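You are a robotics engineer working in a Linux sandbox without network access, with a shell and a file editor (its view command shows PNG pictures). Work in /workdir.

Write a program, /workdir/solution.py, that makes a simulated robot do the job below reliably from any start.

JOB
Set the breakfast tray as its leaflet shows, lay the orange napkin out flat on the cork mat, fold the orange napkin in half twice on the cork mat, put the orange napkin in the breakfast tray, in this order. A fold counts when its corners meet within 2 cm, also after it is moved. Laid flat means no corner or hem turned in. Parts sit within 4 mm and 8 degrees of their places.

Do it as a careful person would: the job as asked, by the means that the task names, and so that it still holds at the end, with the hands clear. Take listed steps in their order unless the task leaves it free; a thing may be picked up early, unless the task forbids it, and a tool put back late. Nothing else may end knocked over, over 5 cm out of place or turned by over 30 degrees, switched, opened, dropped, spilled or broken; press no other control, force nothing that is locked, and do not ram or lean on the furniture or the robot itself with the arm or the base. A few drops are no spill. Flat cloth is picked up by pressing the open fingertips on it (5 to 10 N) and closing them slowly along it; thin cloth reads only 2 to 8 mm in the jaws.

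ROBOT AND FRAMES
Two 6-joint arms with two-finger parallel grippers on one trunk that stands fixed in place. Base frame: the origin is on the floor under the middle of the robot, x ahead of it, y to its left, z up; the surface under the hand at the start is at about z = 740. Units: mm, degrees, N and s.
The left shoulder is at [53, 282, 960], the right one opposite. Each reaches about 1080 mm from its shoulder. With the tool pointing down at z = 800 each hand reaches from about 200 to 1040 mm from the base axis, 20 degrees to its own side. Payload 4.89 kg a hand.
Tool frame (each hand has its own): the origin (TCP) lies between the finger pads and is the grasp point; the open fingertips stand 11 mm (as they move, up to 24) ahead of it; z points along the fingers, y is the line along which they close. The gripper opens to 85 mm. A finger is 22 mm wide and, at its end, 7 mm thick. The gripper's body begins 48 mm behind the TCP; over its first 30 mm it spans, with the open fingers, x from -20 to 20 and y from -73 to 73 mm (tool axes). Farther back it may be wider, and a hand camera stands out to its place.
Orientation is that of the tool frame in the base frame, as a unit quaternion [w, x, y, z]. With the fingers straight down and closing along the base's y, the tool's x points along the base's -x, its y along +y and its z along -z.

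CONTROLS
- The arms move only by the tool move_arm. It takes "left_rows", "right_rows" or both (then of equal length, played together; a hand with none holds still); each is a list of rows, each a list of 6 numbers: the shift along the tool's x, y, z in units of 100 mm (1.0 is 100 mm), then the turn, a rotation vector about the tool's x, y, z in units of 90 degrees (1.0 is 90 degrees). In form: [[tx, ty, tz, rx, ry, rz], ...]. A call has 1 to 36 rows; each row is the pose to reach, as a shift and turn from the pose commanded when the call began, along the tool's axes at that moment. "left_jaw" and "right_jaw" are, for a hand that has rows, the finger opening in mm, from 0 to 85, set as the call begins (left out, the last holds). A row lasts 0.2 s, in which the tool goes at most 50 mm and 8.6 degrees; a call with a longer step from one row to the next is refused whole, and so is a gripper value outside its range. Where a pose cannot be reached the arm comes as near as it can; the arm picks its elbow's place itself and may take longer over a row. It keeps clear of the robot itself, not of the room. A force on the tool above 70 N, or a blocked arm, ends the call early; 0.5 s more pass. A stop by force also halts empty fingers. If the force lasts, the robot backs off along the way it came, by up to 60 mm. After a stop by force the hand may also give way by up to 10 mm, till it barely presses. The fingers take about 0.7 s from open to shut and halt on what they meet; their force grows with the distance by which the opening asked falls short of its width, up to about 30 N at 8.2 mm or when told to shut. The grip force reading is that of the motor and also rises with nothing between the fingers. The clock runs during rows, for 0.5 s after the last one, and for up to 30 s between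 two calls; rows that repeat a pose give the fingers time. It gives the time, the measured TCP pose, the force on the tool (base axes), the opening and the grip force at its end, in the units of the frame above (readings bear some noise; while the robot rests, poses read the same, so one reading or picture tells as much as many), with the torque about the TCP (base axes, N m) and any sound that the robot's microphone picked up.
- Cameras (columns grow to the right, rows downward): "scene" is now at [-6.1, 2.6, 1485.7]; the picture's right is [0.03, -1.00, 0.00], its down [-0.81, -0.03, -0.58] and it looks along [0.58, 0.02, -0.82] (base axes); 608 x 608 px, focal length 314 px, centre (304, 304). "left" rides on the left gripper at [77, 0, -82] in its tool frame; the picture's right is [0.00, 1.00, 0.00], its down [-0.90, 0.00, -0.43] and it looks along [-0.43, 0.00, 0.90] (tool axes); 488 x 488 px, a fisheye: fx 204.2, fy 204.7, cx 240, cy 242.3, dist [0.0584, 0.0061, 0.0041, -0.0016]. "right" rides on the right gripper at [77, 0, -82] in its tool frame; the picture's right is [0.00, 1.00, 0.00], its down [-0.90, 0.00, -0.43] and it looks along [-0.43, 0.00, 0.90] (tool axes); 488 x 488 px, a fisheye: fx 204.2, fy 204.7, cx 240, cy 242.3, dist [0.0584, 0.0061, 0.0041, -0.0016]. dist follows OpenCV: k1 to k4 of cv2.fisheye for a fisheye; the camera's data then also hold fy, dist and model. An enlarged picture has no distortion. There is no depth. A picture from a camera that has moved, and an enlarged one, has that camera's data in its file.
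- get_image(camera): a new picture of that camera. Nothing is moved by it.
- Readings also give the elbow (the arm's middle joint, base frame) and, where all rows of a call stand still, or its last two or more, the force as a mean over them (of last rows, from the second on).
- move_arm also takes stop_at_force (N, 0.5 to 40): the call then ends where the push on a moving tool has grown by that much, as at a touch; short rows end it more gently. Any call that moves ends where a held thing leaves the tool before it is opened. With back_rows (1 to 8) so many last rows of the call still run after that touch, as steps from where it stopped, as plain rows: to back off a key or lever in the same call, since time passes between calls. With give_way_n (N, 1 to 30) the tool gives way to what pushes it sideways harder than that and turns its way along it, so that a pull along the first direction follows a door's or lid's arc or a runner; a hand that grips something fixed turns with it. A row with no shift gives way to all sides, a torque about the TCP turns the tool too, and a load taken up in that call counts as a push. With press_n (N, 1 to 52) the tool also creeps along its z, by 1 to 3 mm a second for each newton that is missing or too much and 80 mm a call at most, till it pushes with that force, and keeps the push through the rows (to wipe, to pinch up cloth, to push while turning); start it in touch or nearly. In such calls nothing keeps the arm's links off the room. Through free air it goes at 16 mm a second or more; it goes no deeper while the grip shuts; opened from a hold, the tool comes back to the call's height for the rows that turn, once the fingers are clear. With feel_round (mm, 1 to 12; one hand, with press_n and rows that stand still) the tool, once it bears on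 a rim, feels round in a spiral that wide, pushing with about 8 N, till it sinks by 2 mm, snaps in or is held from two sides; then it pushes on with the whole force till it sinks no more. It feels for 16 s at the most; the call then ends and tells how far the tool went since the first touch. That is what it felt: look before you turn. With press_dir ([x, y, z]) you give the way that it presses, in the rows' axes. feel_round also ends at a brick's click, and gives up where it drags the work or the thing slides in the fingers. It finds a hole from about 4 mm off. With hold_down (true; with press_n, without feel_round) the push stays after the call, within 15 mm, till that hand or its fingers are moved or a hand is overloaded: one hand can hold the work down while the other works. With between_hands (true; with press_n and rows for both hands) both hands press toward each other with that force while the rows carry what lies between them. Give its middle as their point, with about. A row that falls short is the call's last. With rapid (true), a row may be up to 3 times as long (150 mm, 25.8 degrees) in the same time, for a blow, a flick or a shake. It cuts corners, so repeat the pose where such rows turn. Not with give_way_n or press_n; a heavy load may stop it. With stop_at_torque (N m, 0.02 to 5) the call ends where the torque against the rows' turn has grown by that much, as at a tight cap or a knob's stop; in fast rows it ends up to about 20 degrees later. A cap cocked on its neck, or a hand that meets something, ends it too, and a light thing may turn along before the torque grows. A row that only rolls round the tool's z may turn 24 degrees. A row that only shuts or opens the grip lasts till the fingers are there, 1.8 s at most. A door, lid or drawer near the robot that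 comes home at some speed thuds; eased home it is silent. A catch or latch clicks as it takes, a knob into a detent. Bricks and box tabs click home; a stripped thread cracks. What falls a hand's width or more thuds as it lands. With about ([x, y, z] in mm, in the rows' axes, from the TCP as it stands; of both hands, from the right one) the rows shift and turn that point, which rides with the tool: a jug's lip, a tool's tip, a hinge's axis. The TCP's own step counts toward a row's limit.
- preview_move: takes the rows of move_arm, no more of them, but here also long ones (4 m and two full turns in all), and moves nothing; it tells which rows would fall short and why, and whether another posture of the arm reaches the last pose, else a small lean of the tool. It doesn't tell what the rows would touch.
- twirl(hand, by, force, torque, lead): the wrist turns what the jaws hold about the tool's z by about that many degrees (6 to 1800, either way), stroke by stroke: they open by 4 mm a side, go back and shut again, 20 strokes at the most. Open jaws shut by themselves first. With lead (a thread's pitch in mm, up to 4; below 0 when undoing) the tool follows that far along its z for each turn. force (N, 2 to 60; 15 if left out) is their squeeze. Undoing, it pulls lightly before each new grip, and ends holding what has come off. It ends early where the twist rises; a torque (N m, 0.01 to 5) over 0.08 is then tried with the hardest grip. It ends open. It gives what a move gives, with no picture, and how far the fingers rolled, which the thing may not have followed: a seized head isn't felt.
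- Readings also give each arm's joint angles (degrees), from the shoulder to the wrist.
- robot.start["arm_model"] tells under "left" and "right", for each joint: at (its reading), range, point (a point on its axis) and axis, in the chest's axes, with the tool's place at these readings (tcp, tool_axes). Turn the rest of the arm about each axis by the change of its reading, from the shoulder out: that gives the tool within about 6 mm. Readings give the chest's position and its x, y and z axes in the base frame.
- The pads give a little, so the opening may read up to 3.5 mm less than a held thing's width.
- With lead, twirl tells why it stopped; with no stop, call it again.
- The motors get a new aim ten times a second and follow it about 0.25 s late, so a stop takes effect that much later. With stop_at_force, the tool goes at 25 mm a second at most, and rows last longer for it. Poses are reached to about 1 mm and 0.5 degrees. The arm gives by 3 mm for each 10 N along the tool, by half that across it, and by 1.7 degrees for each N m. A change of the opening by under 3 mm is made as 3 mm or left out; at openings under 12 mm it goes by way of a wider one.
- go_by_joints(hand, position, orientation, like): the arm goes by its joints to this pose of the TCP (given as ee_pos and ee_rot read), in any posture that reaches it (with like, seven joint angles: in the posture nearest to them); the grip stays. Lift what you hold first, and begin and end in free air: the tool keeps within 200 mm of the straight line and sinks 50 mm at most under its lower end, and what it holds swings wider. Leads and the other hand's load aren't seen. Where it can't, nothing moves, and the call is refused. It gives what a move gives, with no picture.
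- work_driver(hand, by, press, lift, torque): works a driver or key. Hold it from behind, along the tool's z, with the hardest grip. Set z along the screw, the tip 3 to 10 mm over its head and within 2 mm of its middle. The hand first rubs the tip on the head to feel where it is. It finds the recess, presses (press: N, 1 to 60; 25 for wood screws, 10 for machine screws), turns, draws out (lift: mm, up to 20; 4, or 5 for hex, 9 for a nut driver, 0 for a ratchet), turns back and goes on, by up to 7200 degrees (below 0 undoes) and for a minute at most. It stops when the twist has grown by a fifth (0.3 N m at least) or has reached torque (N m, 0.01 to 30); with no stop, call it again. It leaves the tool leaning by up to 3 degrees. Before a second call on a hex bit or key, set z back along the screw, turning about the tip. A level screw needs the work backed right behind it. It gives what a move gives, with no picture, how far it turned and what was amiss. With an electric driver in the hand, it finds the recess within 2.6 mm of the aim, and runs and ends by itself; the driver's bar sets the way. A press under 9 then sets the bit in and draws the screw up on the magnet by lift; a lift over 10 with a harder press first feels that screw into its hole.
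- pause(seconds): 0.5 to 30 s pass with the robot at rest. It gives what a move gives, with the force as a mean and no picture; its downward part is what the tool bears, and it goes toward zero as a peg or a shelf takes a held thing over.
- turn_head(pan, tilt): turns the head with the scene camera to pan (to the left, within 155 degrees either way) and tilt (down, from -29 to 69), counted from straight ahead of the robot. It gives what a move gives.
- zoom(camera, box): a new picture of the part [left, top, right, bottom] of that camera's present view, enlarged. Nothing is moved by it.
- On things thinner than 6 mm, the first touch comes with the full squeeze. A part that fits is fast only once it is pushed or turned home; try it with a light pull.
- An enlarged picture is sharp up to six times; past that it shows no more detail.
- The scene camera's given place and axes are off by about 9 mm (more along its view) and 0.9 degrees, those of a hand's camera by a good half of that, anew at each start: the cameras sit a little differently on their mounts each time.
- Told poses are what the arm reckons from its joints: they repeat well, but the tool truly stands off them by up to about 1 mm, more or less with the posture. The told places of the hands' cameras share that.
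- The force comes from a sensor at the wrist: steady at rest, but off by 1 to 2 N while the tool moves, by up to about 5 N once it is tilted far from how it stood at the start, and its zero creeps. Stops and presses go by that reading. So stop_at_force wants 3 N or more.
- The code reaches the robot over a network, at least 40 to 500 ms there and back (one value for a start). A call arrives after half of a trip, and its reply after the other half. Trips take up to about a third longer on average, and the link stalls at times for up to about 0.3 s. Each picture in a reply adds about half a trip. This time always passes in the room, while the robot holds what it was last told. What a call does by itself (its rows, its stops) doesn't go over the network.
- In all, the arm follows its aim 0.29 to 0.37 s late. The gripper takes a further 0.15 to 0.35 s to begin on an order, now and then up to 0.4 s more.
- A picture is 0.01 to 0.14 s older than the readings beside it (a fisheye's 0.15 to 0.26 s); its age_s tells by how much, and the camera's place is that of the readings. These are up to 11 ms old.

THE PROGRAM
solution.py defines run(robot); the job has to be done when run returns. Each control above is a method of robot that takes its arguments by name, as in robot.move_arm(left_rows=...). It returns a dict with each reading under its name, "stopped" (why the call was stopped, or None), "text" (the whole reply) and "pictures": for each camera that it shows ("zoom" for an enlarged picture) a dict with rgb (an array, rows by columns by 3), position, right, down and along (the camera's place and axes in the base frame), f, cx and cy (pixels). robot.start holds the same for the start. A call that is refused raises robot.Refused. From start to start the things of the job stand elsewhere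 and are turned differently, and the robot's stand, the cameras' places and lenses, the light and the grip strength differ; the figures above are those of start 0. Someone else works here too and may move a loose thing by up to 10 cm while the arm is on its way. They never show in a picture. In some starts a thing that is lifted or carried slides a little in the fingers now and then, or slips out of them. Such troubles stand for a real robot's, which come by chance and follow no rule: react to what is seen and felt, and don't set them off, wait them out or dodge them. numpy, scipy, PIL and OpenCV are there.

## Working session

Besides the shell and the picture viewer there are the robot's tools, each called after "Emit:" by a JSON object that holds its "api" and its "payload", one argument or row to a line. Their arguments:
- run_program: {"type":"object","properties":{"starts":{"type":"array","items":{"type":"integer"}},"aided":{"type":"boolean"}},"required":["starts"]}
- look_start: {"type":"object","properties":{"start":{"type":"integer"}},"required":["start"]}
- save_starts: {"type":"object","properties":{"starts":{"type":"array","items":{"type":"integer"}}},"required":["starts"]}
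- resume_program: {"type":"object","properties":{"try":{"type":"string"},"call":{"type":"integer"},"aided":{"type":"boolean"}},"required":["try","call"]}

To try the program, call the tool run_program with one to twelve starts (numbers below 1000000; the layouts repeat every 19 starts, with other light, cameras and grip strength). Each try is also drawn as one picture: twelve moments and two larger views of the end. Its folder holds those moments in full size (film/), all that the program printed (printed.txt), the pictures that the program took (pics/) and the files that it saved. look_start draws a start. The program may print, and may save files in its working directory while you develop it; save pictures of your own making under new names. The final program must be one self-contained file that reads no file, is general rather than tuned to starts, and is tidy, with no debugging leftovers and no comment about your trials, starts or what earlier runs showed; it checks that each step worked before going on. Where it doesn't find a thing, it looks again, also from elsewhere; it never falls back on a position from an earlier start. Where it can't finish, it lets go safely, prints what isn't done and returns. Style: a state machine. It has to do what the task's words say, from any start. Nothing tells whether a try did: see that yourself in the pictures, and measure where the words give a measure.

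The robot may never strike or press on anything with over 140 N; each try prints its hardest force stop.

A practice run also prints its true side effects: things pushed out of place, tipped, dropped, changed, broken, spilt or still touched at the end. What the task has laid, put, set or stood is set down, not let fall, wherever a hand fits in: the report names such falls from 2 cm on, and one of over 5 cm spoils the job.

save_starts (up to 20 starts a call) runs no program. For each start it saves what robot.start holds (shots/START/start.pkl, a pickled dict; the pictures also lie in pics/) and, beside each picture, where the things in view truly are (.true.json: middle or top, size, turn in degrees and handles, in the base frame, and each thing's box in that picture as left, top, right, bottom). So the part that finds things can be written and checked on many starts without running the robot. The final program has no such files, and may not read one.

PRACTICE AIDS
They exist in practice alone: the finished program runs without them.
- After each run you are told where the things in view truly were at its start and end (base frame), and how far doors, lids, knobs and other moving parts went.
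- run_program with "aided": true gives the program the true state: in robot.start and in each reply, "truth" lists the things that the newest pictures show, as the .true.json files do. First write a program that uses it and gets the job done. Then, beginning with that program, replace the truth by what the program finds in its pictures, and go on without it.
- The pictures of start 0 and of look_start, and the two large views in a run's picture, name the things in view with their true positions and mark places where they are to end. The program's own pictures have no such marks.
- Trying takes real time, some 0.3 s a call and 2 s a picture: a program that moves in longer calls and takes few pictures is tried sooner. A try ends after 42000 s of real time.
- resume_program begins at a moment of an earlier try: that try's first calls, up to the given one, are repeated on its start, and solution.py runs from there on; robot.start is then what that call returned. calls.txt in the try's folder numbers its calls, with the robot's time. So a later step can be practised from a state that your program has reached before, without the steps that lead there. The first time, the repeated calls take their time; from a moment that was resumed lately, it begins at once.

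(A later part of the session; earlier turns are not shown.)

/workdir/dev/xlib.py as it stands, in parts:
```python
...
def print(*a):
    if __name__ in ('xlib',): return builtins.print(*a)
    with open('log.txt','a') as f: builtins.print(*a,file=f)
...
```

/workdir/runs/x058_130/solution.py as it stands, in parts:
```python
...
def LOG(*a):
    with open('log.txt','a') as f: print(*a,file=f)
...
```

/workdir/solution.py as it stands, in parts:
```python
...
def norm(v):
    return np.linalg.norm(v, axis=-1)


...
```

```bash
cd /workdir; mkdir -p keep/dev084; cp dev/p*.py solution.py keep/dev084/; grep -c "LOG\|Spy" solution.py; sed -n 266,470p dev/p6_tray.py
```

```text
0
        return stands_at(self.body.zoom("right", circle(foot + 40 * UP, 45)), self.part.kind, foot, leeway, share)

    def sits_firmly(self):
        """Looks whether the part has slid in the fingers; if it keeps looking so, touch alone decides."""
        task = "keep hold of the " + self.part.name
        slid = self.attempts[task] < 3 and not self.seen_at(self.foot_in_hand(), 5, 0.4 if self.part.kind == "egg" else 0.6)
        self.attempts[task] += slid
        return not slid

    def way_to(self, end):
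        """The way of the held part's foot: low over the rim, and round the rack and the other things."""
        start, others, radius = self.foot_in_hand(), self.others(), SHAPES[self.part.kind].radius

        def through(via):
            return np.vstack([np.linspace(a, b, int(norm(b - a) / 20) + 2) for a, b in ((start, via), (via, end))])

        def gap(via):
            return room(through(via), others) - radius

        def cost(via):
            over_rack = np.sum(rack_of(self.tray).outside_by(through(via)) < radius + 8)
            return np.hypot(norm(via - start), norm(via - end)) + 30 * (over_rack - min(gap(via), 15))

        via = min(Plan((start + end) / 2, 180, 30).points.reshape(-1, 3), key=cost)
        feet = through(via)
        outside = self.tray.outside_by(feet) + 3
        from_rim = np.maximum(outside - radius, 2 * (-outside - radius))
        feet[:, 2] = np.maximum(end[2], TABLE_Z + (np.interp(from_rim, (20, 50), (44, 21)) if gap(via) > 8 else 95))
        return np.vstack([feet, end])

    def convey(self, end, wary=True):
        """Carries the part, with a look at it before it passes over anything; tells whether it got there."""
        body, feet, now = self.body, self.way_to(end), self.body.pose("right")
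        way = [Pose(pose.p, between(now, pose, k / min(12, len(feet) - 1)).R) if k < 12 else pose
               for k, pose in enumerate(map(self.held_at, feet))]
        rim = max(1, np.sum(self.tray.outside_by(feet) > SHAPES[self.part.kind].radius + 12))

        def along(leg, speed):
            return not leg or body.move({"right": leg}, speed, settle=1) and self.holding()

        return (along([body.raised("right", way[0].p[2])], 50) and along(way[1:rim], 150)
                and (not wary or self.sits_firmly()) and along(way[rim:] + way[-1:], 150))

    def carry_part(self):
        """Stops beside the rack for a fresh look at the tray, then brings the part over its place."""
        if not self.convey(self.tray.point(*LOOKOUT, TABLE_Z + 21)):
            return self.set_aside
        rack = np.array([self.tray.point(a, b, TRAY_RIM_Z) for a in (-130, 130) for b in (-180, 20)])
        tray, seen = refine_slab(self.body.zoom("right", rack), self.tray)
        if seen < 0.2:
            self.start_over()
            return self.find_tray
        self.tray = tray
        return self.seat_part if self.convey(seat_of(self.part, tray) + 30 * UP) and self.sits_firmly() else self.set_aside

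    def set_aside(self):
        """Stands the part on the tray's floor, to be picked up afresh."""
        spot = self.tray.point(*LOOKOUT, TRAY_FLOOR_Z)
        if not (self.holding() and self.convey(spot + (self.part.seat + 44) * UP, wary=False)):
            return self.start_over
        self.body.move({"right": [self.held_at(spot + 26 * UP)]}, 60)
        self.lower(self.held_at(spot - 3 * UP), 10)
        self.let_go()
        self.suspects = [spot]
        return self.choose_part

    def enters_hole(self, seat):
        """Steps the part down into the hole's mouth; tells whether it went in without meeting the rim."""
        body = self.body
        body.move({"right": [self.held_at(seat + (RACK_DEPTH + 4) * UP)]}, speed=40, settle=4)
        free = body.force("right")[2]
        for _ in range(5):
            body.nudge({"right": -1.5 * UP})
            if body.force("right")[2] > free + 2.8:
                return False
        return True

    def seat_part(self):
        seat = seat_of(self.part, self.tray)
        for place in (seat, *circle(seat, 1.5, 6)[[0, 2, 4, 1, 3, 5]]):
            if self.part.kind == "egg" or self.enters_hole(place):
                self.lower(self.held_at(place), 10)
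                if self.body.pose("right").p[2] < self.held_at(place).p[2] + (10 if self.part.kind == "egg" else 5.5):
                    self.let_go()
                    return self.check_part
            self.body.nudge({"right": 7 * UP})
        return self.set_aside

    def check_part(self):
        seat, task = seat_of(self.part, self.tray), "seat the " + self.part.name
        if self.seen_at(seat, (6.0 if self.part.kind == "egg" else 3.5) + 1.5 * min(self.attempts[task], 2)):
            self.waiting.pop(0)
            return self.choose_part
        tries, self.source = self.attempt(task, 6), self.held_at(seat + 3 * UP)
        if not self.grasp():
            return self.start_over
        return self.set_aside if tries % 2 else self.seat_part


class PartRighting(TraySetting):
    """States that stand a fallen part up again in the tray, from where it is picked up like any other."""

    def __init__(self, body):
        super().__init__(body)
        self.top_view = None

    def plausible(self, fallen):
        """Whether a match may be the part; the longer the search, the less it need look like it."""
        match, middle, _ = fallen
        least = np.interp(self.attempts["find the " + self.part.name], (2, 7), (0.8, 0.6))
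        return (match > least + 0.06 * (rack_of(self.tray).outside_by(middle) < 0)
                and self.mat.local(middle)[0] > TABLE_FRONT and room(middle[None], self.standing()) > 10)

    def likely_places(self, tiles):
        """The few places in the views [(view, middle)] that look most like the part lying on its side."""
        matches = (fallen for view, centre in tiles for fallen in find_fallen(view, self.part.kind, centre, 125))
        places = []
        for fallen in sorted(filter(self.plausible, matches), key=lambda fallen: -fallen.match):
            if all(norm(fallen.middle - place) > 28 for place in places):
                places.append(fallen.middle)
        return places[:4]

    def look_at_suspect(self):
        body, place = self.body, self.surface(self.suspects.pop(0))
        body.travel({"right": camera_over("right", at_height(place, HOVER_Z), self.tray.yaw)},
                    HOVER_Z, jaws=85, settle=2)
        self.top_view = body.zoom("right", circle(place + 25 * UP, 65))
        self.note(find_things(self.top_view, place, 70))
        if self.part.kind not in self.missing():
            return self.check_egg if self.part.kind == "egg" else self.choose_part
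        self.fallen = _, middle, way = find_fallen(self.top_view, self.part.kind, place, 25, 0.5)[0]
        if not self.plausible(self.fallen):
            return self.choose_part
        in_place = norm(self.tray.local(middle) - LYING_SPOT) < 35
        return self.stand_up if in_place and abs(wrap(way - self.tray.yaw - LYING_WAY)) < 25 else self.lay_out

    def astride(self, middle, yaw, tilt, width):
        """The pose that has the fingers on both sides of the part's middle."""
        turn = tool_down(yaw, tilt)
        return Pose(middle - (tip_length(width) - SHAPES[self.part.kind].radius / 2) * turn[:, 2], turn)

    def transfer(self, source, goal, width, lift):
        """Grips the part at one pose and sets it down at another; then it is to be looked at again."""
        body = self.body
        if body.travel({"right": above(source, 80)}, HOVER_Z, jaws=width + 12, settle=1):
            self.lower(source, 20)
        if norm(body.pose("right").p - source.p) < 15:
            self.clamp(width, 9)
        if self.holding():
            body.travel({"right": above(goal, 20)}, source.p[2] + lift, speed=100)
        if self.holding():
            self.lower(body.shifted("right", (goal.p[2] - 4 - body.pose("right").p[2]) * UP), 10)
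        self.forget(source.p)
        self.suspects = [body.fingertips("right")]
        self.let_go()
        return self.choose_part

    def lay_out(self):
        """Takes the part by its sides or by its ends, and lays it in the open, ready to be stood up."""
        tries = self.attempt("lay out the fallen " + self.part.name, 8)
        shape, (_, middle, way) = SHAPES[self.part.kind], self.fallen
        spot = self.tray.point(*LYING_SPOT, TRAY_FLOOR_Z + shape.radius)

        def plan(turn):
            width = shape.height if turn % 180 else 2 * shape.radius
            return (self.astride(middle, way + turn, 0, width),
                    self.astride(spot, self.tray.yaw + LYING_WAY + turn, 0, width), width)

        def merit(turn):
            *poses, width = plan(turn)
            return (min(finger_room(middle, way + turn, width + 12, self.standing(), self.tray), 12)
                    + 100 * all(reaches("right", pose) for pose in poses) + 3 * (turn % 180 == 90 * (tries % 2)))

        return self.transfer(*plan(max((0, 180, 90, 270), key=merit)), 75)

    def swing_upright(self, middle, way, pitch):
        """Grips the part with the fingers slanted toward its foot, and turns that foot down."""
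        self.attempt("stand up the fallen " + self.part.name, 8)
        shape, tilt = SHAPES[self.part.kind], 30 + pitch / 2
        width, spot = 2 * shape.radius, self.tray.point(*STANDING_SPOT, TRAY_FLOOR_Z + shape.height / 2)
        return self.transfer(self.astride(middle, way, tilt, width),
                             self.astride(spot, self.tray.yaw + LYING_WAY, tilt - 90 - pitch, width), width, 40)

    def measure_egg(self, middle, way, pitch):
        """Looks at the egg from the side as well, since it rests at many angles."""
        eye = at_height(middle - 190 * heading(way + 90), HOVER_Z - 20)
        self.body.travel({"right": camera_over("right", eye, way + 90)}, HOVER_Z - 20, settle=2)
        return fit_egg([self.top_view, self.body.zoom("right", circle(middle, 45))], middle, way, pitch)

    def stand_up(self):
        lie = self.fallen.middle, self.fallen.way, SHAPES[self.part.kind].pitch
        return self.swing_upright(*(self.measure_egg(*lie) if self.part.kind == "egg" else lie))

    def check_egg(self):
        middle = self.surface(self.loose("egg")[0]) + SHAPES["egg"].mark * UP
        middle, way, pitch = self.measure_egg(middle, self.tray.yaw + LYING_WAY, -90)
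        return self.choose_part if pitch < -81 else self.swing_upright(middle, way, pitch)
```

Emit:
{"api": "run_program", "payload": {
  "starts": [373,374,375,376,377,378,379,380,381,382,383,384]
}}

```text
start 373: the program ran to its end; ended at 979 s after 417 calls; force stops 0; side effects: none; picture: runs/084_start373/film.png
truly, at the start (base frame, mm): egg cup middle [635.0, -317.0, 763.0], turned -136.0 degrees; boiled egg middle [649.0, -491.0, 767.0], turned 72.0 degrees; salt pot middle [673.0, -117.0, 768.0], turned -19.0 degrees; pepper pot middle [612.0, -147.0, 768.0], turned 69.0 degrees; little jam jar middle [676.0, -193.0, 762.0], turned -30.0 degrees; orange napkin middle [791.0, 414.0, 759.0], its own corners [[752.0, 440.0, 741.0], [763.0, 333.0, 743.0], [877.0, 357.0, 750.0], [798.0, 519.0, 741.0]], 27% lying open; cork mat top [813.0, 125.0, 743.0], turned -90.0 degrees; breakfast tray top [838.0, -220.0, 746.0], turned -90.0 degrees; egg ring middle [656.0, -402.0, 746.0], turned -90.0 degrees; breakfast tray middle [838.0, -260.0, 752.0], turned -90.0 degrees
truly, at the end (base frame, mm): egg cup middle [918.0, -380.0, 769.0], turned -135.0 degrees; boiled egg middle [918.0, -380.0, 797.0], turned 73.0 degrees; salt pot middle [808.0, -380.0, 774.0], turned -19.0 degrees; pepper pot middle [754.0, -380.0, 774.0], turned 69.0 degrees; little jam jar middle [860.0, -380.0, 768.0], turned -30.0 degrees; orange napkin middle [816.0, -234.0, 750.0], its own corners [[751.0, -159.0, 748.0], [748.0, -162.0, 748.0], [749.0, -162.0, 749.0], [751.0, -165.0, 747.0]], 26% lying open; cork mat top [813.0, 125.0, 743.0], turned -90.0 degrees; breakfast tray top [838.0, -220.0, 746.0], turned -90.0 degrees

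start 374: the program ran to its end; ended at 1195 s after 561 calls; force stops 0; side effects: none; picture: runs/084_start374/film.png
truly, at the start (base frame, mm): egg cup middle [676.0, -323.0, 763.0], turned -90.0 degrees; boiled egg middle [697.0, -496.0, 767.0], turned 25.0 degrees; salt pot middle [614.0, -178.0, 768.0], turned -75.0 degrees; pepper pot middle [650.0, -85.0, 768.0], turned -9.0 degrees; little jam jar middle [674.0, -253.0, 762.0], turned -64.0 degrees; orange napkin middle [879.0, 426.0, 762.0], its own corners [[844.0, 438.0, 743.0], [888.0, 346.0, 742.0], [842.0, 396.0, 780.0], [839.0, 506.0, 741.0]], 18% lying open; cork mat top [813.0, 125.0, 743.0], turned -90.0 degrees; breakfast tray top [838.0, -220.0, 746.0], turned -90.0 degrees; egg ring middle [656.0, -402.0, 746.0], turned -90.0 degrees; breakfast tray middle [838.0, -260.0, 752.0], turned -90.0 degrees
truly, at the end (base frame, mm): egg cup middle [919.0, -380.0, 769.0], turned -132.0 degrees; boiled egg middle [919.0, -380.0, 797.0], turned 25.0 degrees; salt pot middle [808.0, -380.0, 774.0], turned -77.0 degrees; pepper pot middle [754.0, -379.0, 774.0], turned -10.0 degrees; little jam jar middle [861.0, -379.0, 768.0], turned -64.0 degrees; orange napkin middle [814.0, -236.0, 749.0], its own corners [[752.0, -163.0, 750.0], [748.0, -160.0, 749.0], [749.0, -163.0, 748.0], [749.0, -167.0, 747.0]], 26% lying open; cork mat top [813.0, 125.0, 743.0], turned -90.0 degrees; breakfast tray top [838.0, -220.0, 746.0], turned -90.0 degrees

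start 375: the program ran to its end; ended at 731 s after 365 calls; force stops 0; side effects: none; picture: runs/084_start375/film.png
truly, at the start (base frame, mm): egg cup middle [248.0, -669.0, 763.0], turned -108.0 degrees; boiled egg middle [295.0, -572.0, 767.0], turned 139.0 degrees; salt pot middle [380.0, -494.0, 768.0], turned -135.0 degrees; pepper pot middle [352.0, -542.0, 768.0], turned -121.0 degrees; little jam jar middle [320.0, -634.0, 762.0], turned -144.0 degrees; orange napkin middle [854.0, -250.0, 763.0], its own corners [[865.0, -211.0, 741.0], [785.0, -297.0, 743.0], [850.0, -216.0, 767.0], [958.0, -195.0, 741.0]], 20% lying open; cork mat top [663.0, -486.0, 743.0], turned -135.0 degrees; egg ring middle [180.0, -748.0, 746.0], turned -135.0 degrees; breakfast tray middle [409.0, -776.0, 752.0], turned -135.0 degrees; lemon square middle [18.0, -1167.0, 762.0], turned -137.0 degrees; brownie middle [-52.0, -1096.0, 762.0], turned -132.0 degrees; breakfast tray leaflet middle [596.0, -1009.0, 873.0], turned -132.0 degrees; cooling board middle [-47.0, -1162.0, 745.0], turned -135.0 degrees
truly, at the end (base frame, mm): egg cup middle [379.0, -916.0, 769.0], turned -110.0 degrees; boiled egg middle [379.0, -916.0, 797.0], turned 119.0 degrees; salt pot middle [300.0, -836.0, 774.0], turned -105.0 degrees; pepper pot middle [264.0, -800.0, 774.0], turned -126.0 degrees; little jam jar middle [338.0, -875.0, 768.0], turned -144.0 degrees; orange napkin middle [441.0, -743.0, 750.0], its own corners [[481.0, -649.0, 747.0], [477.0, -652.0, 748.0], [476.0, -654.0, 749.0], [480.0, -657.0, 749.0]], 26% lying open; cork mat top [663.0, -486.0, 743.0], turned -135.0 degrees; breakfast tray top [436.0, -747.0, 746.0], turned -135.0 degrees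; egg ring middle [180.0, -748.0, 746.0], turned -135.0 degrees; breakfast tray middle [407.0, -775.0, 752.0], turned -135.0 degrees

start 376: the program ran to its end; ended at 824 s after 354 calls; force stops 0; side effects: none; picture: runs/084_start376/film.png
truly, at the start (base frame, mm): egg cup middle [500.0, -469.0, 763.0], turned -94.0 degrees; boiled egg middle [536.0, -650.0, 767.0], turned -106.0 degrees; salt pot middle [523.0, -261.0, 768.0], turned -31.0 degrees; pepper pot middle [501.0, -324.0, 768.0], turned 58.0 degrees; little jam jar middle [512.0, -405.0, 762.0], turned -91.0 degrees; orange napkin middle [691.0, 272.0, 760.0], its own corners [[650.0, 294.0, 742.0], [703.0, 197.0, 743.0], [687.0, 369.0, 761.0], [646.0, 352.0, 741.0]], 19% lying open; cork mat top [663.0, -25.0, 743.0], turned -90.0 degrees; breakfast tray top [688.0, -370.0, 746.0], turned -90.0 degrees; egg ring middle [506.0, -552.0, 746.0], turned -90.0 degrees; breakfast tray middle [688.0, -410.0, 752.0], turned -90.0 degrees
truly, at the end (base frame, mm): egg cup middle [769.0, -527.0, 769.0], turned -135.0 degrees; boiled egg middle [769.0, -528.0, 797.0], turned -106.0 degrees; salt pot middle [656.0, -530.0, 774.0], turned -31.0 degrees; pepper pot middle [604.0, -529.0, 774.0], turned 58.0 degrees; little jam jar middle [711.0, -529.0, 768.0], turned -92.0 degrees; orange napkin middle [669.0, -380.0, 749.0], its own corners [[601.0, -306.0, 749.0], [602.0, -304.0, 748.0], [607.0, -306.0, 747.0], [612.0, -305.0, 746.0]], 27% lying open; cork mat top [663.0, -25.0, 743.0], turned -90.0 degrees; breakfast tray top [688.0, -369.0, 746.0], turned -90.0 degrees; rack post middle [543.0, 720.0, 872.0], turned -90.0 degrees; rack post middle [613.0, 720.0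, 872.0], turned -90.0 degrees; egg ring middle [506.0, -552.0, 746.0], turned -90.0 degrees; rack post middle [683.0, 720.0, 872.0], turned -90.0 degrees; rack post middle [753.0, 720.0, 872.0], turned -90.0 degrees

start 377: the program ran to its end; ended at 730 s after 306 calls; force stops 0; side effects: none; picture: runs/084_start377/film.png
truly, at the start (base frame, mm): egg cup middle [662.0, -384.0, 763.0], turned -93.0 degrees; boiled egg middle [661.0, -506.0, 771.0], turned -78.0 degrees; salt pot middle [605.0, -87.0, 768.0], turned -94.0 degrees; pepper pot middle [677.0, -232.0, 768.0], turned 162.0 degrees; little jam jar middle [641.0, -306.0, 762.0], turned -81.0 degrees; orange napkin middle [854.0, 369.0, 760.0], its own corners [[823.0, 384.0, 741.0], [879.0, 289.0, 741.0], [840.0, 369.0, 776.0], [837.0, 489.0, 741.0]], 23% lying open; cork mat top [813.0, 75.0, 743.0], turned -90.0 degrees; breakfast tray top [838.0, -270.0, 746.0], turned -90.0 degrees; breakfast tray middle [838.0, -310.0, 752.0], turned -90.0 degrees; egg ring middle [661.0, -506.0, 746.0], turned -78.0 degrees
truly, at the end (base frame, mm): egg cup middle [919.0, -430.0, 769.0], turned -92.0 degrees; boiled egg middle [919.0, -430.0, 797.0], turned -76.0 degrees; salt pot middle [807.0, -430.0, 774.0], turned -93.0 degrees; pepper pot middle [754.0, -430.0, 774.0], turned 161.0 degrees; little jam jar middle [860.0, -430.0, 768.0], turned -81.0 degrees; orange napkin middle [816.0, -283.0, 749.0], its own corners [[753.0, -210.0, 748.0], [749.0, -207.0, 749.0], [750.0, -210.0, 750.0], [752.0, -211.0, 747.0]], 26% lying open; cork mat top [813.0, 75.0, 743.0], turned -90.0 degrees; breakfast tray top [838.0, -270.0, 746.0], turned -90.0 degrees; rack post middle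 [693.0, 820.0, 872.0], turned -90.0 degrees; egg ring middle [661.0, -507.0, 746.0], turned -77.0 degrees

start 378: the program ran to its end; ended at 629 s after 299 calls; force stops 0; side effects: none; picture: runs/084_start378/film.png
truly, at the start (base frame, mm): egg cup middle [545.0, -355.0, 763.0], turned -94.0 degrees; boiled egg middle [585.0, -555.0, 767.0], turned 112.0 degrees; salt pot middle [558.0, -160.0, 768.0], turned 160.0 degrees; pepper pot middle [528.0, -221.0, 768.0], turned -87.0 degrees; little jam jar middle [541.0, -290.0, 762.0], turned -92.0 degrees; orange napkin middle [702.0, 375.0, 759.0], its own corners [[662.0, 389.0, 741.0], [683.0, 289.0, 742.0], [725.0, 470.0, 754.0], [678.0, 458.0, 741.0]], 22% lying open; cork mat top [713.0, 75.0, 743.0], turned -90.0 degrees; breakfast tray top [738.0, -270.0, 746.0], turned -90.0 degrees; breakfast tray middle [738.0, -310.0, 752.0], turned -90.0 degrees; egg ring middle [556.0, -452.0, 746.0], turned -90.0 degrees; breakfast tray leaflet middle [1051.0, -318.0, 873.0], turned -91.0 degrees
truly, at the end (base frame, mm): egg cup middle [818.0, -429.0, 769.0], turned -54.0 degrees; boiled egg middle [818.0, -429.0, 797.0], turned 113.0 degrees; salt pot middle [706.0, -428.0, 774.0], turned 160.0 degrees; pepper pot middle [653.0, -429.0, 774.0], turned -87.0 degrees; little jam jar middle [760.0, -428.0, 768.0], turned -93.0 degrees; orange napkin middle [715.0, -282.0, 749.0], its own corners [[650.0, -210.0, 748.0], [646.0, -209.0, 749.0], [644.0, -212.0, 749.0], [651.0, -211.0, 747.0]], 26% lying open; cork mat top [713.0, 75.0, 743.0], turned -90.0 degrees; breakfast tray top [737.0, -270.0, 746.0], turned -90.0 degrees; rack post middle [593.0, 820.0, 872.0], turned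 -90.0 degrees; rack post middle [663.0, 820.0, 872.0], turned -90.0 degrees; egg ring middle [556.0, -452.0, 746.0], turned -90.0 degrees

start 379: the program ran to its end; ended at 737 s after 387 calls; force stops 0; side effects: none; picture: runs/084_start379/film.png
truly, at the start (base frame, mm): egg cup middle [574.0, -320.0, 763.0], turned -86.0 degrees; boiled egg middle [617.0, -505.0, 767.0], turned 174.0 degrees; salt pot middle [559.0, -115.0, 768.0], turned 152.0 degrees; pepper pot middle [561.0, -185.0, 768.0], turned 82.0 degrees; little jam jar middle [575.0, -249.0, 762.0], turned -103.0 degrees; orange napkin middle [700.0, 451.0, 761.0], its own corners [[663.0, 457.0, 741.0], [720.0, 365.0, 741.0], [637.0, 474.0, 747.0], [657.0, 535.0, 741.0]], 20% lying open; cork mat top [713.0, 125.0, 743.0], turned -90.0 degrees; breakfast tray top [738.0, -220.0, 746.0], turned -90.0 degrees; egg ring middle [556.0, -402.0, 746.0], turned -90.0 degrees; breakfast tray middle [738.0, -260.0, 752.0], turned -90.0 degrees
truly, at the end (base frame, mm): egg cup middle [818.0, -379.0, 769.0], turned -46.0 degrees; boiled egg middle [818.0, -379.0, 797.0], turned 174.0 degrees; salt pot middle [707.0, -379.0, 774.0], turned 152.0 degrees; pepper pot middle [653.0, -378.0, 774.0], turned 81.0 degrees; little jam jar middle [760.0, -379.0, 768.0], turned -82.0 degrees; orange napkin middle [719.0, -231.0, 749.0], its own corners [[650.0, -163.0, 755.0], [650.0, -159.0, 755.0], [650.0, -160.0, 748.0], [652.0, -163.0, 747.0]], 27% lying open; cork mat top [713.0, 125.0, 743.0], turned -90.0 degrees; breakfast tray top [738.0, -220.0, 746.0], turned -90.0 degrees; rack post middle [593.0, 870.0, 872.0], turned -90.0 degrees; egg ring middle [556.0, -402.0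, 746.0], turned -90.0 degrees; rack post middle [663.0, 870.0, 872.0], turned -90.0 degrees

start 380: the program ran to its end; ended at 661 s after 357 calls; force stops 0; side effects: none; picture: runs/084_start380/film.png
truly, at the start (base frame, mm): egg cup middle [620.0, -327.0, 763.0], turned -99.0 degrees; boiled egg middle [646.0, -480.0, 767.0], turned 27.0 degrees; salt pot middle [620.0, -168.0, 768.0], turned 9.0 degrees; pepper pot middle [616.0, -104.0, 768.0], turned 99.0 degrees; little jam jar middle [578.0, -243.0, 762.0], turned 9.0 degrees; orange napkin middle [728.0, 420.0, 760.0], its own corners [[690.0, 433.0, 743.0], [741.0, 335.0, 743.0], [768.0, 535.0, 752.0], [696.0, 510.0, 740.0]], 22% lying open; cork mat top [763.0, 125.0, 743.0], turned -90.0 degrees; breakfast tray top [788.0, -220.0, 746.0], turned -90.0 degrees; egg ring middle [606.0, -402.0, 746.0], turned -90.0 degrees; breakfast tray middle [788.0, -260.0, 752.0], turned -90.0 degrees
truly, at the end (base frame, mm): egg cup middle [866.0, -380.0, 769.0], turned -99.0 degrees; boiled egg middle [865.0, -379.0, 797.0], turned 23.0 degrees; salt pot middle [755.0, -379.0, 774.0], turned 11.0 degrees; pepper pot middle [701.0, -378.0, 774.0], turned 99.0 degrees; little jam jar middle [807.0, -379.0, 768.0], turned 10.0 degrees; orange napkin middle [776.0, -227.0, 749.0], its own corners [[724.0, -141.0, 748.0], [726.0, -146.0, 748.0], [723.0, -145.0, 747.0], [722.0, -146.0, 749.0]], 26% lying open; cork mat top [763.0, 125.0, 743.0], turned -90.0 degrees; breakfast tray top [786.0, -220.0, 746.0], turned -90.0 degrees; rack post middle [643.0, 870.0, 872.0], turned -90.0 degrees

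start 381: the program ran to its end; ended at 697 s after 329 calls; force stops 0; side effects: none; picture: runs/084_start381/film.png
truly, at the start (base frame, mm): egg cup middle [499.0, -271.0, 763.0], turned -81.0 degrees; boiled egg middle [517.0, -383.0, 771.0], turned -94.0 degrees; salt pot middle [513.0, -181.0, 768.0], turned -163.0 degrees; pepper pot middle [530.0, -61.0, 768.0], turned -5.0 degrees; little jam jar middle [514.0, -457.0, 762.0], turned 66.0 degrees; orange napkin middle [657.0, 454.0, 758.0], its own corners [[615.0, 467.0, 745.0], [640.0, 379.0, 741.0], [657.0, 536.0, 756.0], [644.0, 545.0, 741.0]], 20% lying open; cork mat top [663.0, 175.0, 743.0], turned -90.0 degrees; breakfast tray top [688.0, -170.0, 746.0], turned -90.0 degrees; egg ring middle [517.0, -383.0, 746.0], turned -94.0 degrees; breakfast tray middle [688.0, -210.0, 752.0], turned -90.0 degrees
truly, at the end (base frame, mm): egg cup middle [768.0, -331.0, 769.0], turned -80.0 degrees; boiled egg middle [768.0, -330.0, 797.0], turned -94.0 degrees; salt pot middle [656.0, -330.0, 774.0], turned -163.0 degrees; pepper pot middle [604.0, -330.0, 774.0], turned -5.0 degrees; little jam jar middle [710.0, -330.0, 768.0], turned 65.0 degrees; orange napkin middle [677.0, -180.0, 750.0], its own corners [[631.0, -95.0, 747.0], [629.0, -95.0, 748.0], [626.0, -94.0, 748.0], [627.0, -99.0, 749.0]], 26% lying open; cork mat top [663.0, 175.0, 743.0], turned -90.0 degrees; breakfast tray top [687.0, -170.0, 746.0], turned -90.0 degrees; egg ring middle [517.0, -383.0, 746.0], turned -94.0 degrees; brownie middle [588.0, -762.0, 762.0], turned -87.0 degrees; rack post middle [613.0, 920.0, 872.0], turned -90.0 degrees

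start 382: the program ran to its end; ended at 601 s after 314 calls; force stops 0; side effects: none; picture: runs/084_start382/film.png
truly, at the start (base frame, mm): egg cup middle [447.0, -326.0, 763.0], turned 118.0 degrees; boiled egg middle [447.0, -642.0, 767.0], turned 97.0 degrees; salt pot middle [469.0, -488.0, 768.0], turned 155.0 degrees; pepper pot middle [407.0, -242.0, 768.0], turned 135.0 degrees; little jam jar middle [456.0, -409.0, 762.0], turned 104.0 degrees; orange napkin middle [592.0, 258.0, 761.0], its own corners [[566.0, 282.0, 741.0], [604.0, 178.0, 743.0], [542.0, 284.0, 741.0], [581.0, 364.0, 741.0]], 19% lying open; cork mat top [613.0, -25.0, 743.0], turned -90.0 degrees; breakfast tray top [638.0, -370.0, 746.0], turned -90.0 degrees; breakfast tray middle [638.0, -410.0, 752.0], turned -90.0 degrees; egg ring middle [456.0, -552.0, 746.0], turned -90.0 degrees; breakfast tray leaflet middle [922.0, -429.0, 873.0], turned -83.0 degrees
truly, at the end (base frame, mm): egg cup middle [719.0, -531.0, 769.0], turned 118.0 degrees; boiled egg middle [719.0, -531.0, 797.0], turned 97.0 degrees; salt pot middle [607.0, -532.0, 774.0], turned 151.0 degrees; pepper pot middle [555.0, -532.0, 774.0], turned 127.0 degrees; little jam jar middle [661.0, -532.0, 768.0], turned 104.0 degrees; orange napkin middle [615.0, -388.0, 749.0], its own corners [[551.0, -313.0, 753.0], [551.0, -313.0, 753.0], [548.0, -317.0, 749.0], [549.0, -321.0, 748.0]], 25% lying open; cork mat top [613.0, -25.0, 743.0], turned -90.0 degrees; breakfast tray top [638.0, -372.0, 746.0], turned -90.0 degrees; rack post middle [493.0, 720.0, 872.0], turned -90.0 degrees; rack post middle [563.0, 720.0, 872.0], turned -90.0 degrees; rack post middle [633.0, 720.0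, 872.0], turned -90.0 degrees; egg ring middle [456.0, -552.0, 746.0], turned -90.0 degrees; rack post middle [703.0, 720.0, 872.0], turned -90.0 degrees

start 383: the program ran to its end; ended at 901 s after 438 calls; force stops 0; side effects: none; picture: runs/084_start383/film.png
truly, at the start (base frame, mm): egg cup middle [571.0, -322.0, 763.0], turned 68.0 degrees; boiled egg middle [647.0, -475.0, 771.0], turned -109.0 degrees; salt pot middle [564.0, -122.0, 768.0], turned -96.0 degrees; pepper pot middle [552.0, -205.0, 768.0], turned -65.0 degrees; little jam jar middle [554.0, -532.0, 762.0], turned -89.0 degrees; orange napkin middle [789.0, 429.0, 760.0], its own corners [[772.0, 451.0, 741.0], [758.0, 347.0, 742.0], [908.0, 485.0, 741.0], [837.0, 514.0, 741.0]], 26% lying open; cork mat top [713.0, 125.0, 743.0], turned -90.0 degrees; breakfast tray top [738.0, -220.0, 746.0], turned -90.0 degrees; breakfast tray middle [738.0, -260.0, 752.0], turned -90.0 degrees; egg ring middle [647.0, -475.0, 746.0], turned -109.0 degrees
truly, at the end (base frame, mm): egg cup middle [818.0, -379.0, 769.0], turned 59.0 degrees; boiled egg middle [818.0, -379.0, 797.0], turned -109.0 degrees; salt pot middle [705.0, -380.0, 774.0], turned -96.0 degrees; pepper pot middle [653.0, -380.0, 774.0], turned -65.0 degrees; little jam jar middle [759.0, -380.0, 768.0], turned -90.0 degrees; orange napkin middle [738.0, -212.0, 750.0], its own corners [[702.0, -121.0, 752.0], [701.0, -131.0, 751.0], [699.0, -118.0, 747.0], [701.0, -121.0, 752.0]], 26% lying open; cork mat top [713.0, 125.0, 743.0], turned -90.0 degrees; breakfast tray top [737.0, -220.0, 746.0], turned -90.0 degrees; rack post middle [593.0, 870.0, 872.0], turned -90.0 degrees; egg ring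 middle [647.0, -474.0, 746.0], turned -109.0 degrees; rack post middle [663.0, 870.0, 872.0], turned -90.0 degrees

start 384: the program ran to its end; ended at 1166 s after 536 calls; force stops 0; side effects: none; picture: runs/084_start384/film.png
truly, at the start (base frame, mm): egg cup middle [506.0, -329.0, 763.0], turned -80.0 degrees; boiled egg middle [517.0, -405.0, 771.0], turned -71.0 degrees; salt pot middle [478.0, -104.0, 768.0], turned 72.0 degrees; pepper pot middle [605.0, -482.0, 768.0], turned 123.0 degrees; little jam jar middle [509.0, -222.0, 762.0], turned -91.0 degrees; orange napkin middle [658.0, 467.0, 762.0], its own corners [[655.0, 504.0, 741.0], [620.0, 389.0, 741.0], [645.0, 458.0, 795.0], [721.0, 575.0, 741.0]], 23% lying open; cork mat top [663.0, 125.0, 743.0], turned -90.0 degrees; breakfast tray top [688.0, -220.0, 746.0], turned -90.0 degrees; breakfast tray middle [688.0, -260.0, 752.0], turned -90.0 degrees; breakfast tray leaflet middle [961.0, -266.0, 873.0], turned -96.0 degrees; egg ring middle [517.0, -405.0, 746.0], turned -71.0 degrees
truly, at the end (base frame, mm): egg cup middle [766.0, -380.0, 769.0], turned -76.0 degrees; boiled egg middle [767.0, -380.0, 797.0], turned -75.0 degrees; salt pot middle [654.0, -379.0, 774.0], turned 72.0 degrees; pepper pot middle [601.0, -379.0, 774.0], turned 125.0 degrees; little jam jar middle [708.0, -380.0, 768.0], turned -91.0 degrees; orange napkin middle [678.0, -225.0, 749.0], its own corners [[633.0, -140.0, 752.0], [630.0, -141.0, 748.0], [629.0, -141.0, 747.0], [638.0, -146.0, 751.0]], 26% lying open; cork mat top [663.0, 125.0, 743.0], turned -90.0 degrees; breakfast tray top [686.0, -220.0, 746.0], turned -90.0 degrees; rack post middle [543.0, 870.0, 872.0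], turned -90.0 degrees; egg ring middle [517.0, -405.0, 746.0], turned -71.0 degrees; rack post middle [613.0, 870.0, 872.0], turned -90.0 degrees; brownie middle [588.0, -812.0, 762.0], turned -87.0 degrees
```

```bash
cd /workdir; cmp solution.py keep/dev084/solution.py && echo same; ls runs/084_start373; cat runs/084_start*/printed.txt | head
cat > /tmp/chk.py <<'EOF'
import numpy as np
D={
373:([[751,-159,748],[748,-162,748],[749,-162,749],[751,-165,747]],(838,-220),0,[(918,-380),(918,-380),(860,-380),(808,-380),(754,-380)]),
374:([[752,-163,750],[748,-160,749],[749,-163,748],[749,-167,747]],(838,-220),0,[(919,-380),(919,-380),(861,-379),(808,-380),(754,-379)]),
375:([[481,-649,747],[477,-652,748],[476,-654,749],[480,-657,749]],(436,-747),-45,[(379,-916),(379,-916),(338,-875),(300,-836),(264,-800)]),
376:([[601,-306,749],[602,-304,748],[607,-306,747],[612,-305,746]],(688,-369),0,[(769,-527),(769,-528),(711,-529),(656,-530),(604,-529)]),
377:([[753,-210,748],[749,-207,749],[750,-210,750],[752,-211,747]],(838,-270),0,[(919,-430),(919,-430),(860,-430),(807,-430),(754,-430)]),
378:([[650,-210,748],[646,-209,749],[644,-212,749],[651,-211,747]],(737,-270),0,[(818,-429),(818,-429),(760,-428),(706,-428),(653,-429)]),
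379:([[650,-163,755],[650,-159,755],[650,-160,748],[652,-163,747]],(738,-220),0,[(818,-379),(818,-379),(760,-379),(707,-379),(653,-378)]),
380:([[724,-141,748],[726,-146,748],[723,-145,747],[722,-146,749]],(786,-220),0,[(866,-380),(865,-379),(807,-379),(755,-379),(701,-378)]),
381:([[631,-95,747],[629,-95,748],[626,-94,748],[627,-99,749]],(687,-170),0,[(768,-331),(768,-330),(710,-330),(656,-330),(604,-330)]),
382:([[551,-313,753],[551,-313,753],[548,-317,749],[549,-321,748]],(638,-372),0,[(719,-531),(719,-531),(661,-532),(607,-532),(555,-532)]),
383:([[702,-121,752],[701,-131,751],[699,-118,747],[701,-121,752]],(737,-220),0,[(818,-379),(818,-379),(759,-380),(705,-380),(653,-380)]),
384:([[633,-140,752],[630,-141,748],[629,-141,747],[638,-146,751]],(686,-220),0,[(766,-380),(767,-380),(708,-380),(654,-379),(601,-379)])}
seats=np.array([(a,-159.5) for a in (81,81,23,-31,-83.5)])
for s,(c,t,yaw,p) in D.items():
    c=np.array(c,float); a=np.radians(yaw); R=np.array([[np.cos(a),-np.sin(a)],[np.sin(a),np.cos(a)]])
    print(s,'gap %.1f'%np.linalg.norm(c[:,None]-c,axis=2).max(),'worst part %.1f'%np.linalg.norm(np.array(p)-(t+seats@R.T),axis=1).max())
EOF
python3 /tmp/chk.py; python3 dev/ua.py 084
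```

```text
same
calls.txt
film
film.png
pics
printed.txt
solution.py
373 gap 6.1 worst part 1.1
374 gap 7.3 worst part 1.1
375 gap 8.3 worst part 2.3
376 gap 11.4 worst part 1.8
377 gap 5.4 worst part 1.1
378 gap 7.3 worst part 1.5
379 gap 9.2 worst part 2.1
380 gap 5.5 worst part 2.1
381 gap 6.0 worst part 1.5
382 gap 9.6 worst part 0.7
383 gap 13.7 worst part 1.1
384 gap 11.0 worst part 1.6
373 27 27 25 32 42 34 44 52 26 36 30 46 65 68 71 100 100 51 27 27 25
374 18 18 29 33 42 59 54 80 77 64 102 51 29 29 28 30 29 41 48 61 61 61 63 101 101 82 82 67 102 53 28 28 30
375 20 20 27 27 53 55 49 54 69 67 99 99 50 26 26 26 26
376 24 29 62 56 56 90 78 72 64 96 96 96 47 26 25 25
377 23 24 37 33 51 64 63 71 103 53 28 28 28
378 22 22 28 50 56 74 74 65 99 51 26 26 26
379 21 21 26 44 71 72 66 103 104 104 85 85 74 107 108 55 29 29 25
380 22 22 30 58 60 45 78 76 70 100 50 27 27 27
381 20 20 33 36 53 67 62 72 99 50 27 27 29
382 19 20 30 43 62 80 78 76 106 53 29 29 29
383 25 24 32 42 30 53 50 35 55 56 63 90 74 74 61 93 94 48 24 24 24 25
384 23 24 37 37 66 64 66 103 103 52 28 28 27 25 37 61 72 75 66 103 104 80 73 104 53 28 28 26
```

View /workdir/pics/m.png

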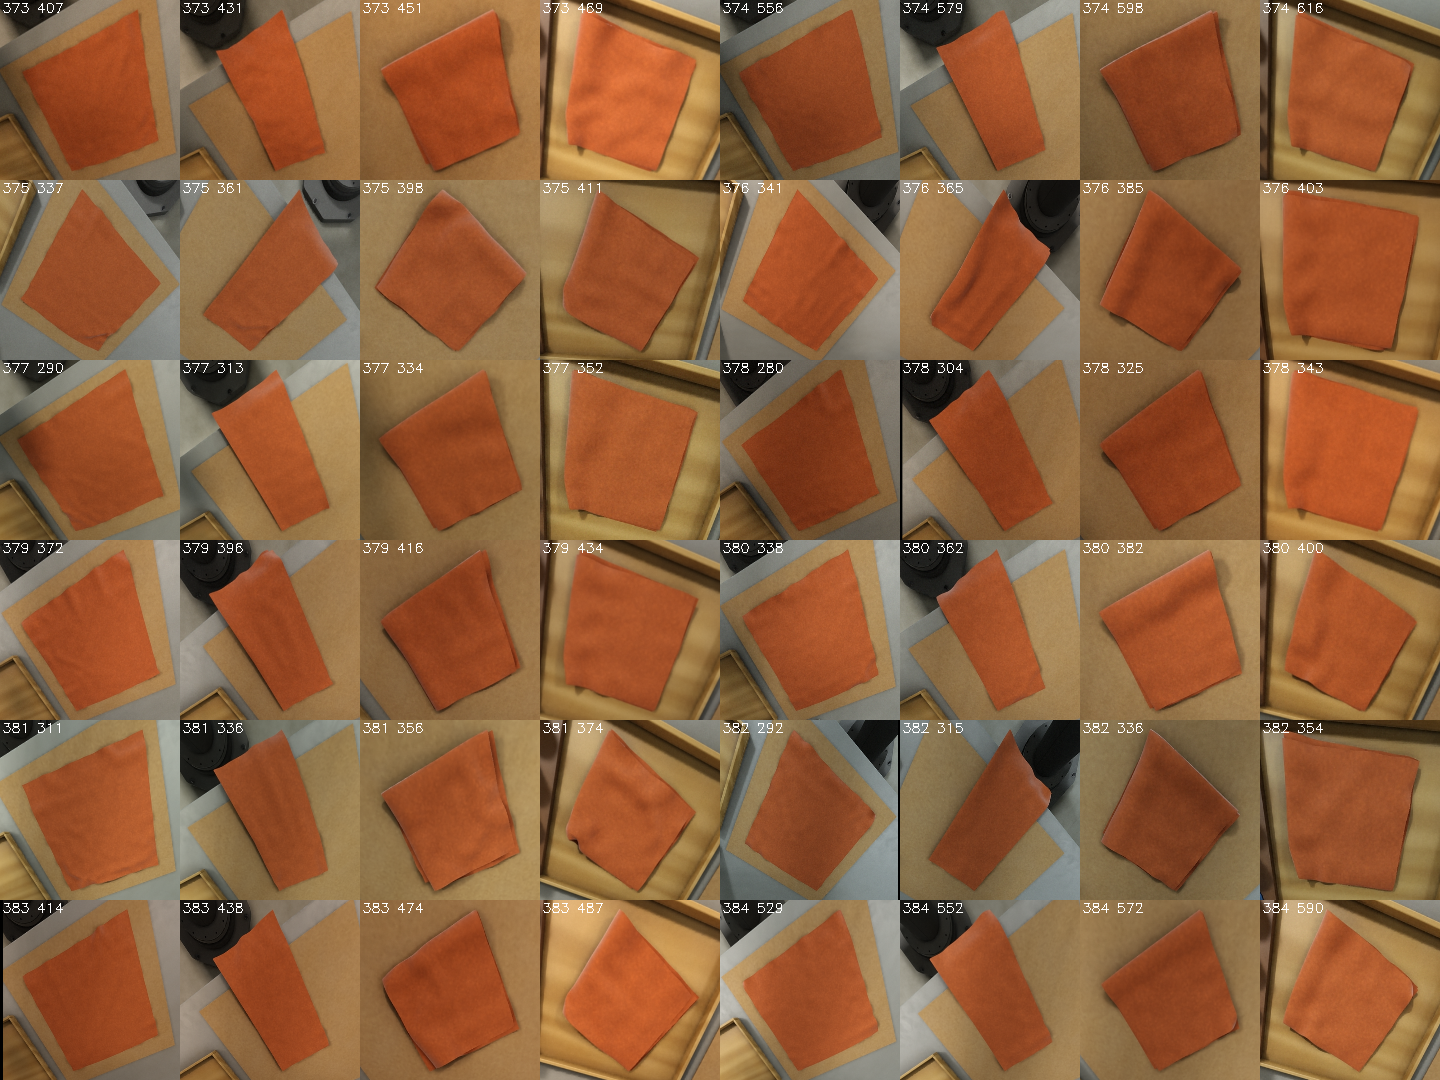

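```bash
cd /workdir; grep -n "open(\|pickle\|imwrite\|truth\|print(\|import \|time.sleep" solution.py; echo ---; grep -n -i "#.*\(trial\|start [0-9]\|run [0-9]\|layout\|debug\|todo\)" solution.py; sed -n 1,22p solution.py
```

```text
5:import itertools
6:from collections import Counter, namedtuple
8:import cv2
9:import numpy as np
10:from scipy.optimize import least_squares
11:from scipy.spatial.transform import Rotation
2054:        print(f"Stopped: {trouble}. Not done: {', '.join(STEPS[job.steps_done:])}.")
---
"""Sets the breakfast tray, then spreads, folds and serves the napkin.

Lengths are in mm, angles in degrees, and places in the robot's base frame.
"""
import itertools
from collections import Counter, namedtuple

import cv2
import numpy as np
from scipy.optimize import least_squares
from scipy.spatial.transform import Rotation

UP = np.array([0.0, 0.0, 1.0])
SIDE = {"left": 1, "right": -1}
OTHER = {"left": "right", "right": "left"}

TABLE_Z = 740.0
MAT_SIZE = (380.0, 380.0, 3.0)
TRAY_SIZE = (240.0, 330.0, 24.0)
MAT_Z = TABLE_Z + MAT_SIZE[2]
TRAY_FLOOR_Z = TABLE_Z + 6.0
TRAY_RIM_Z = TABLE_Z + TRAY_SIZE[2]
```

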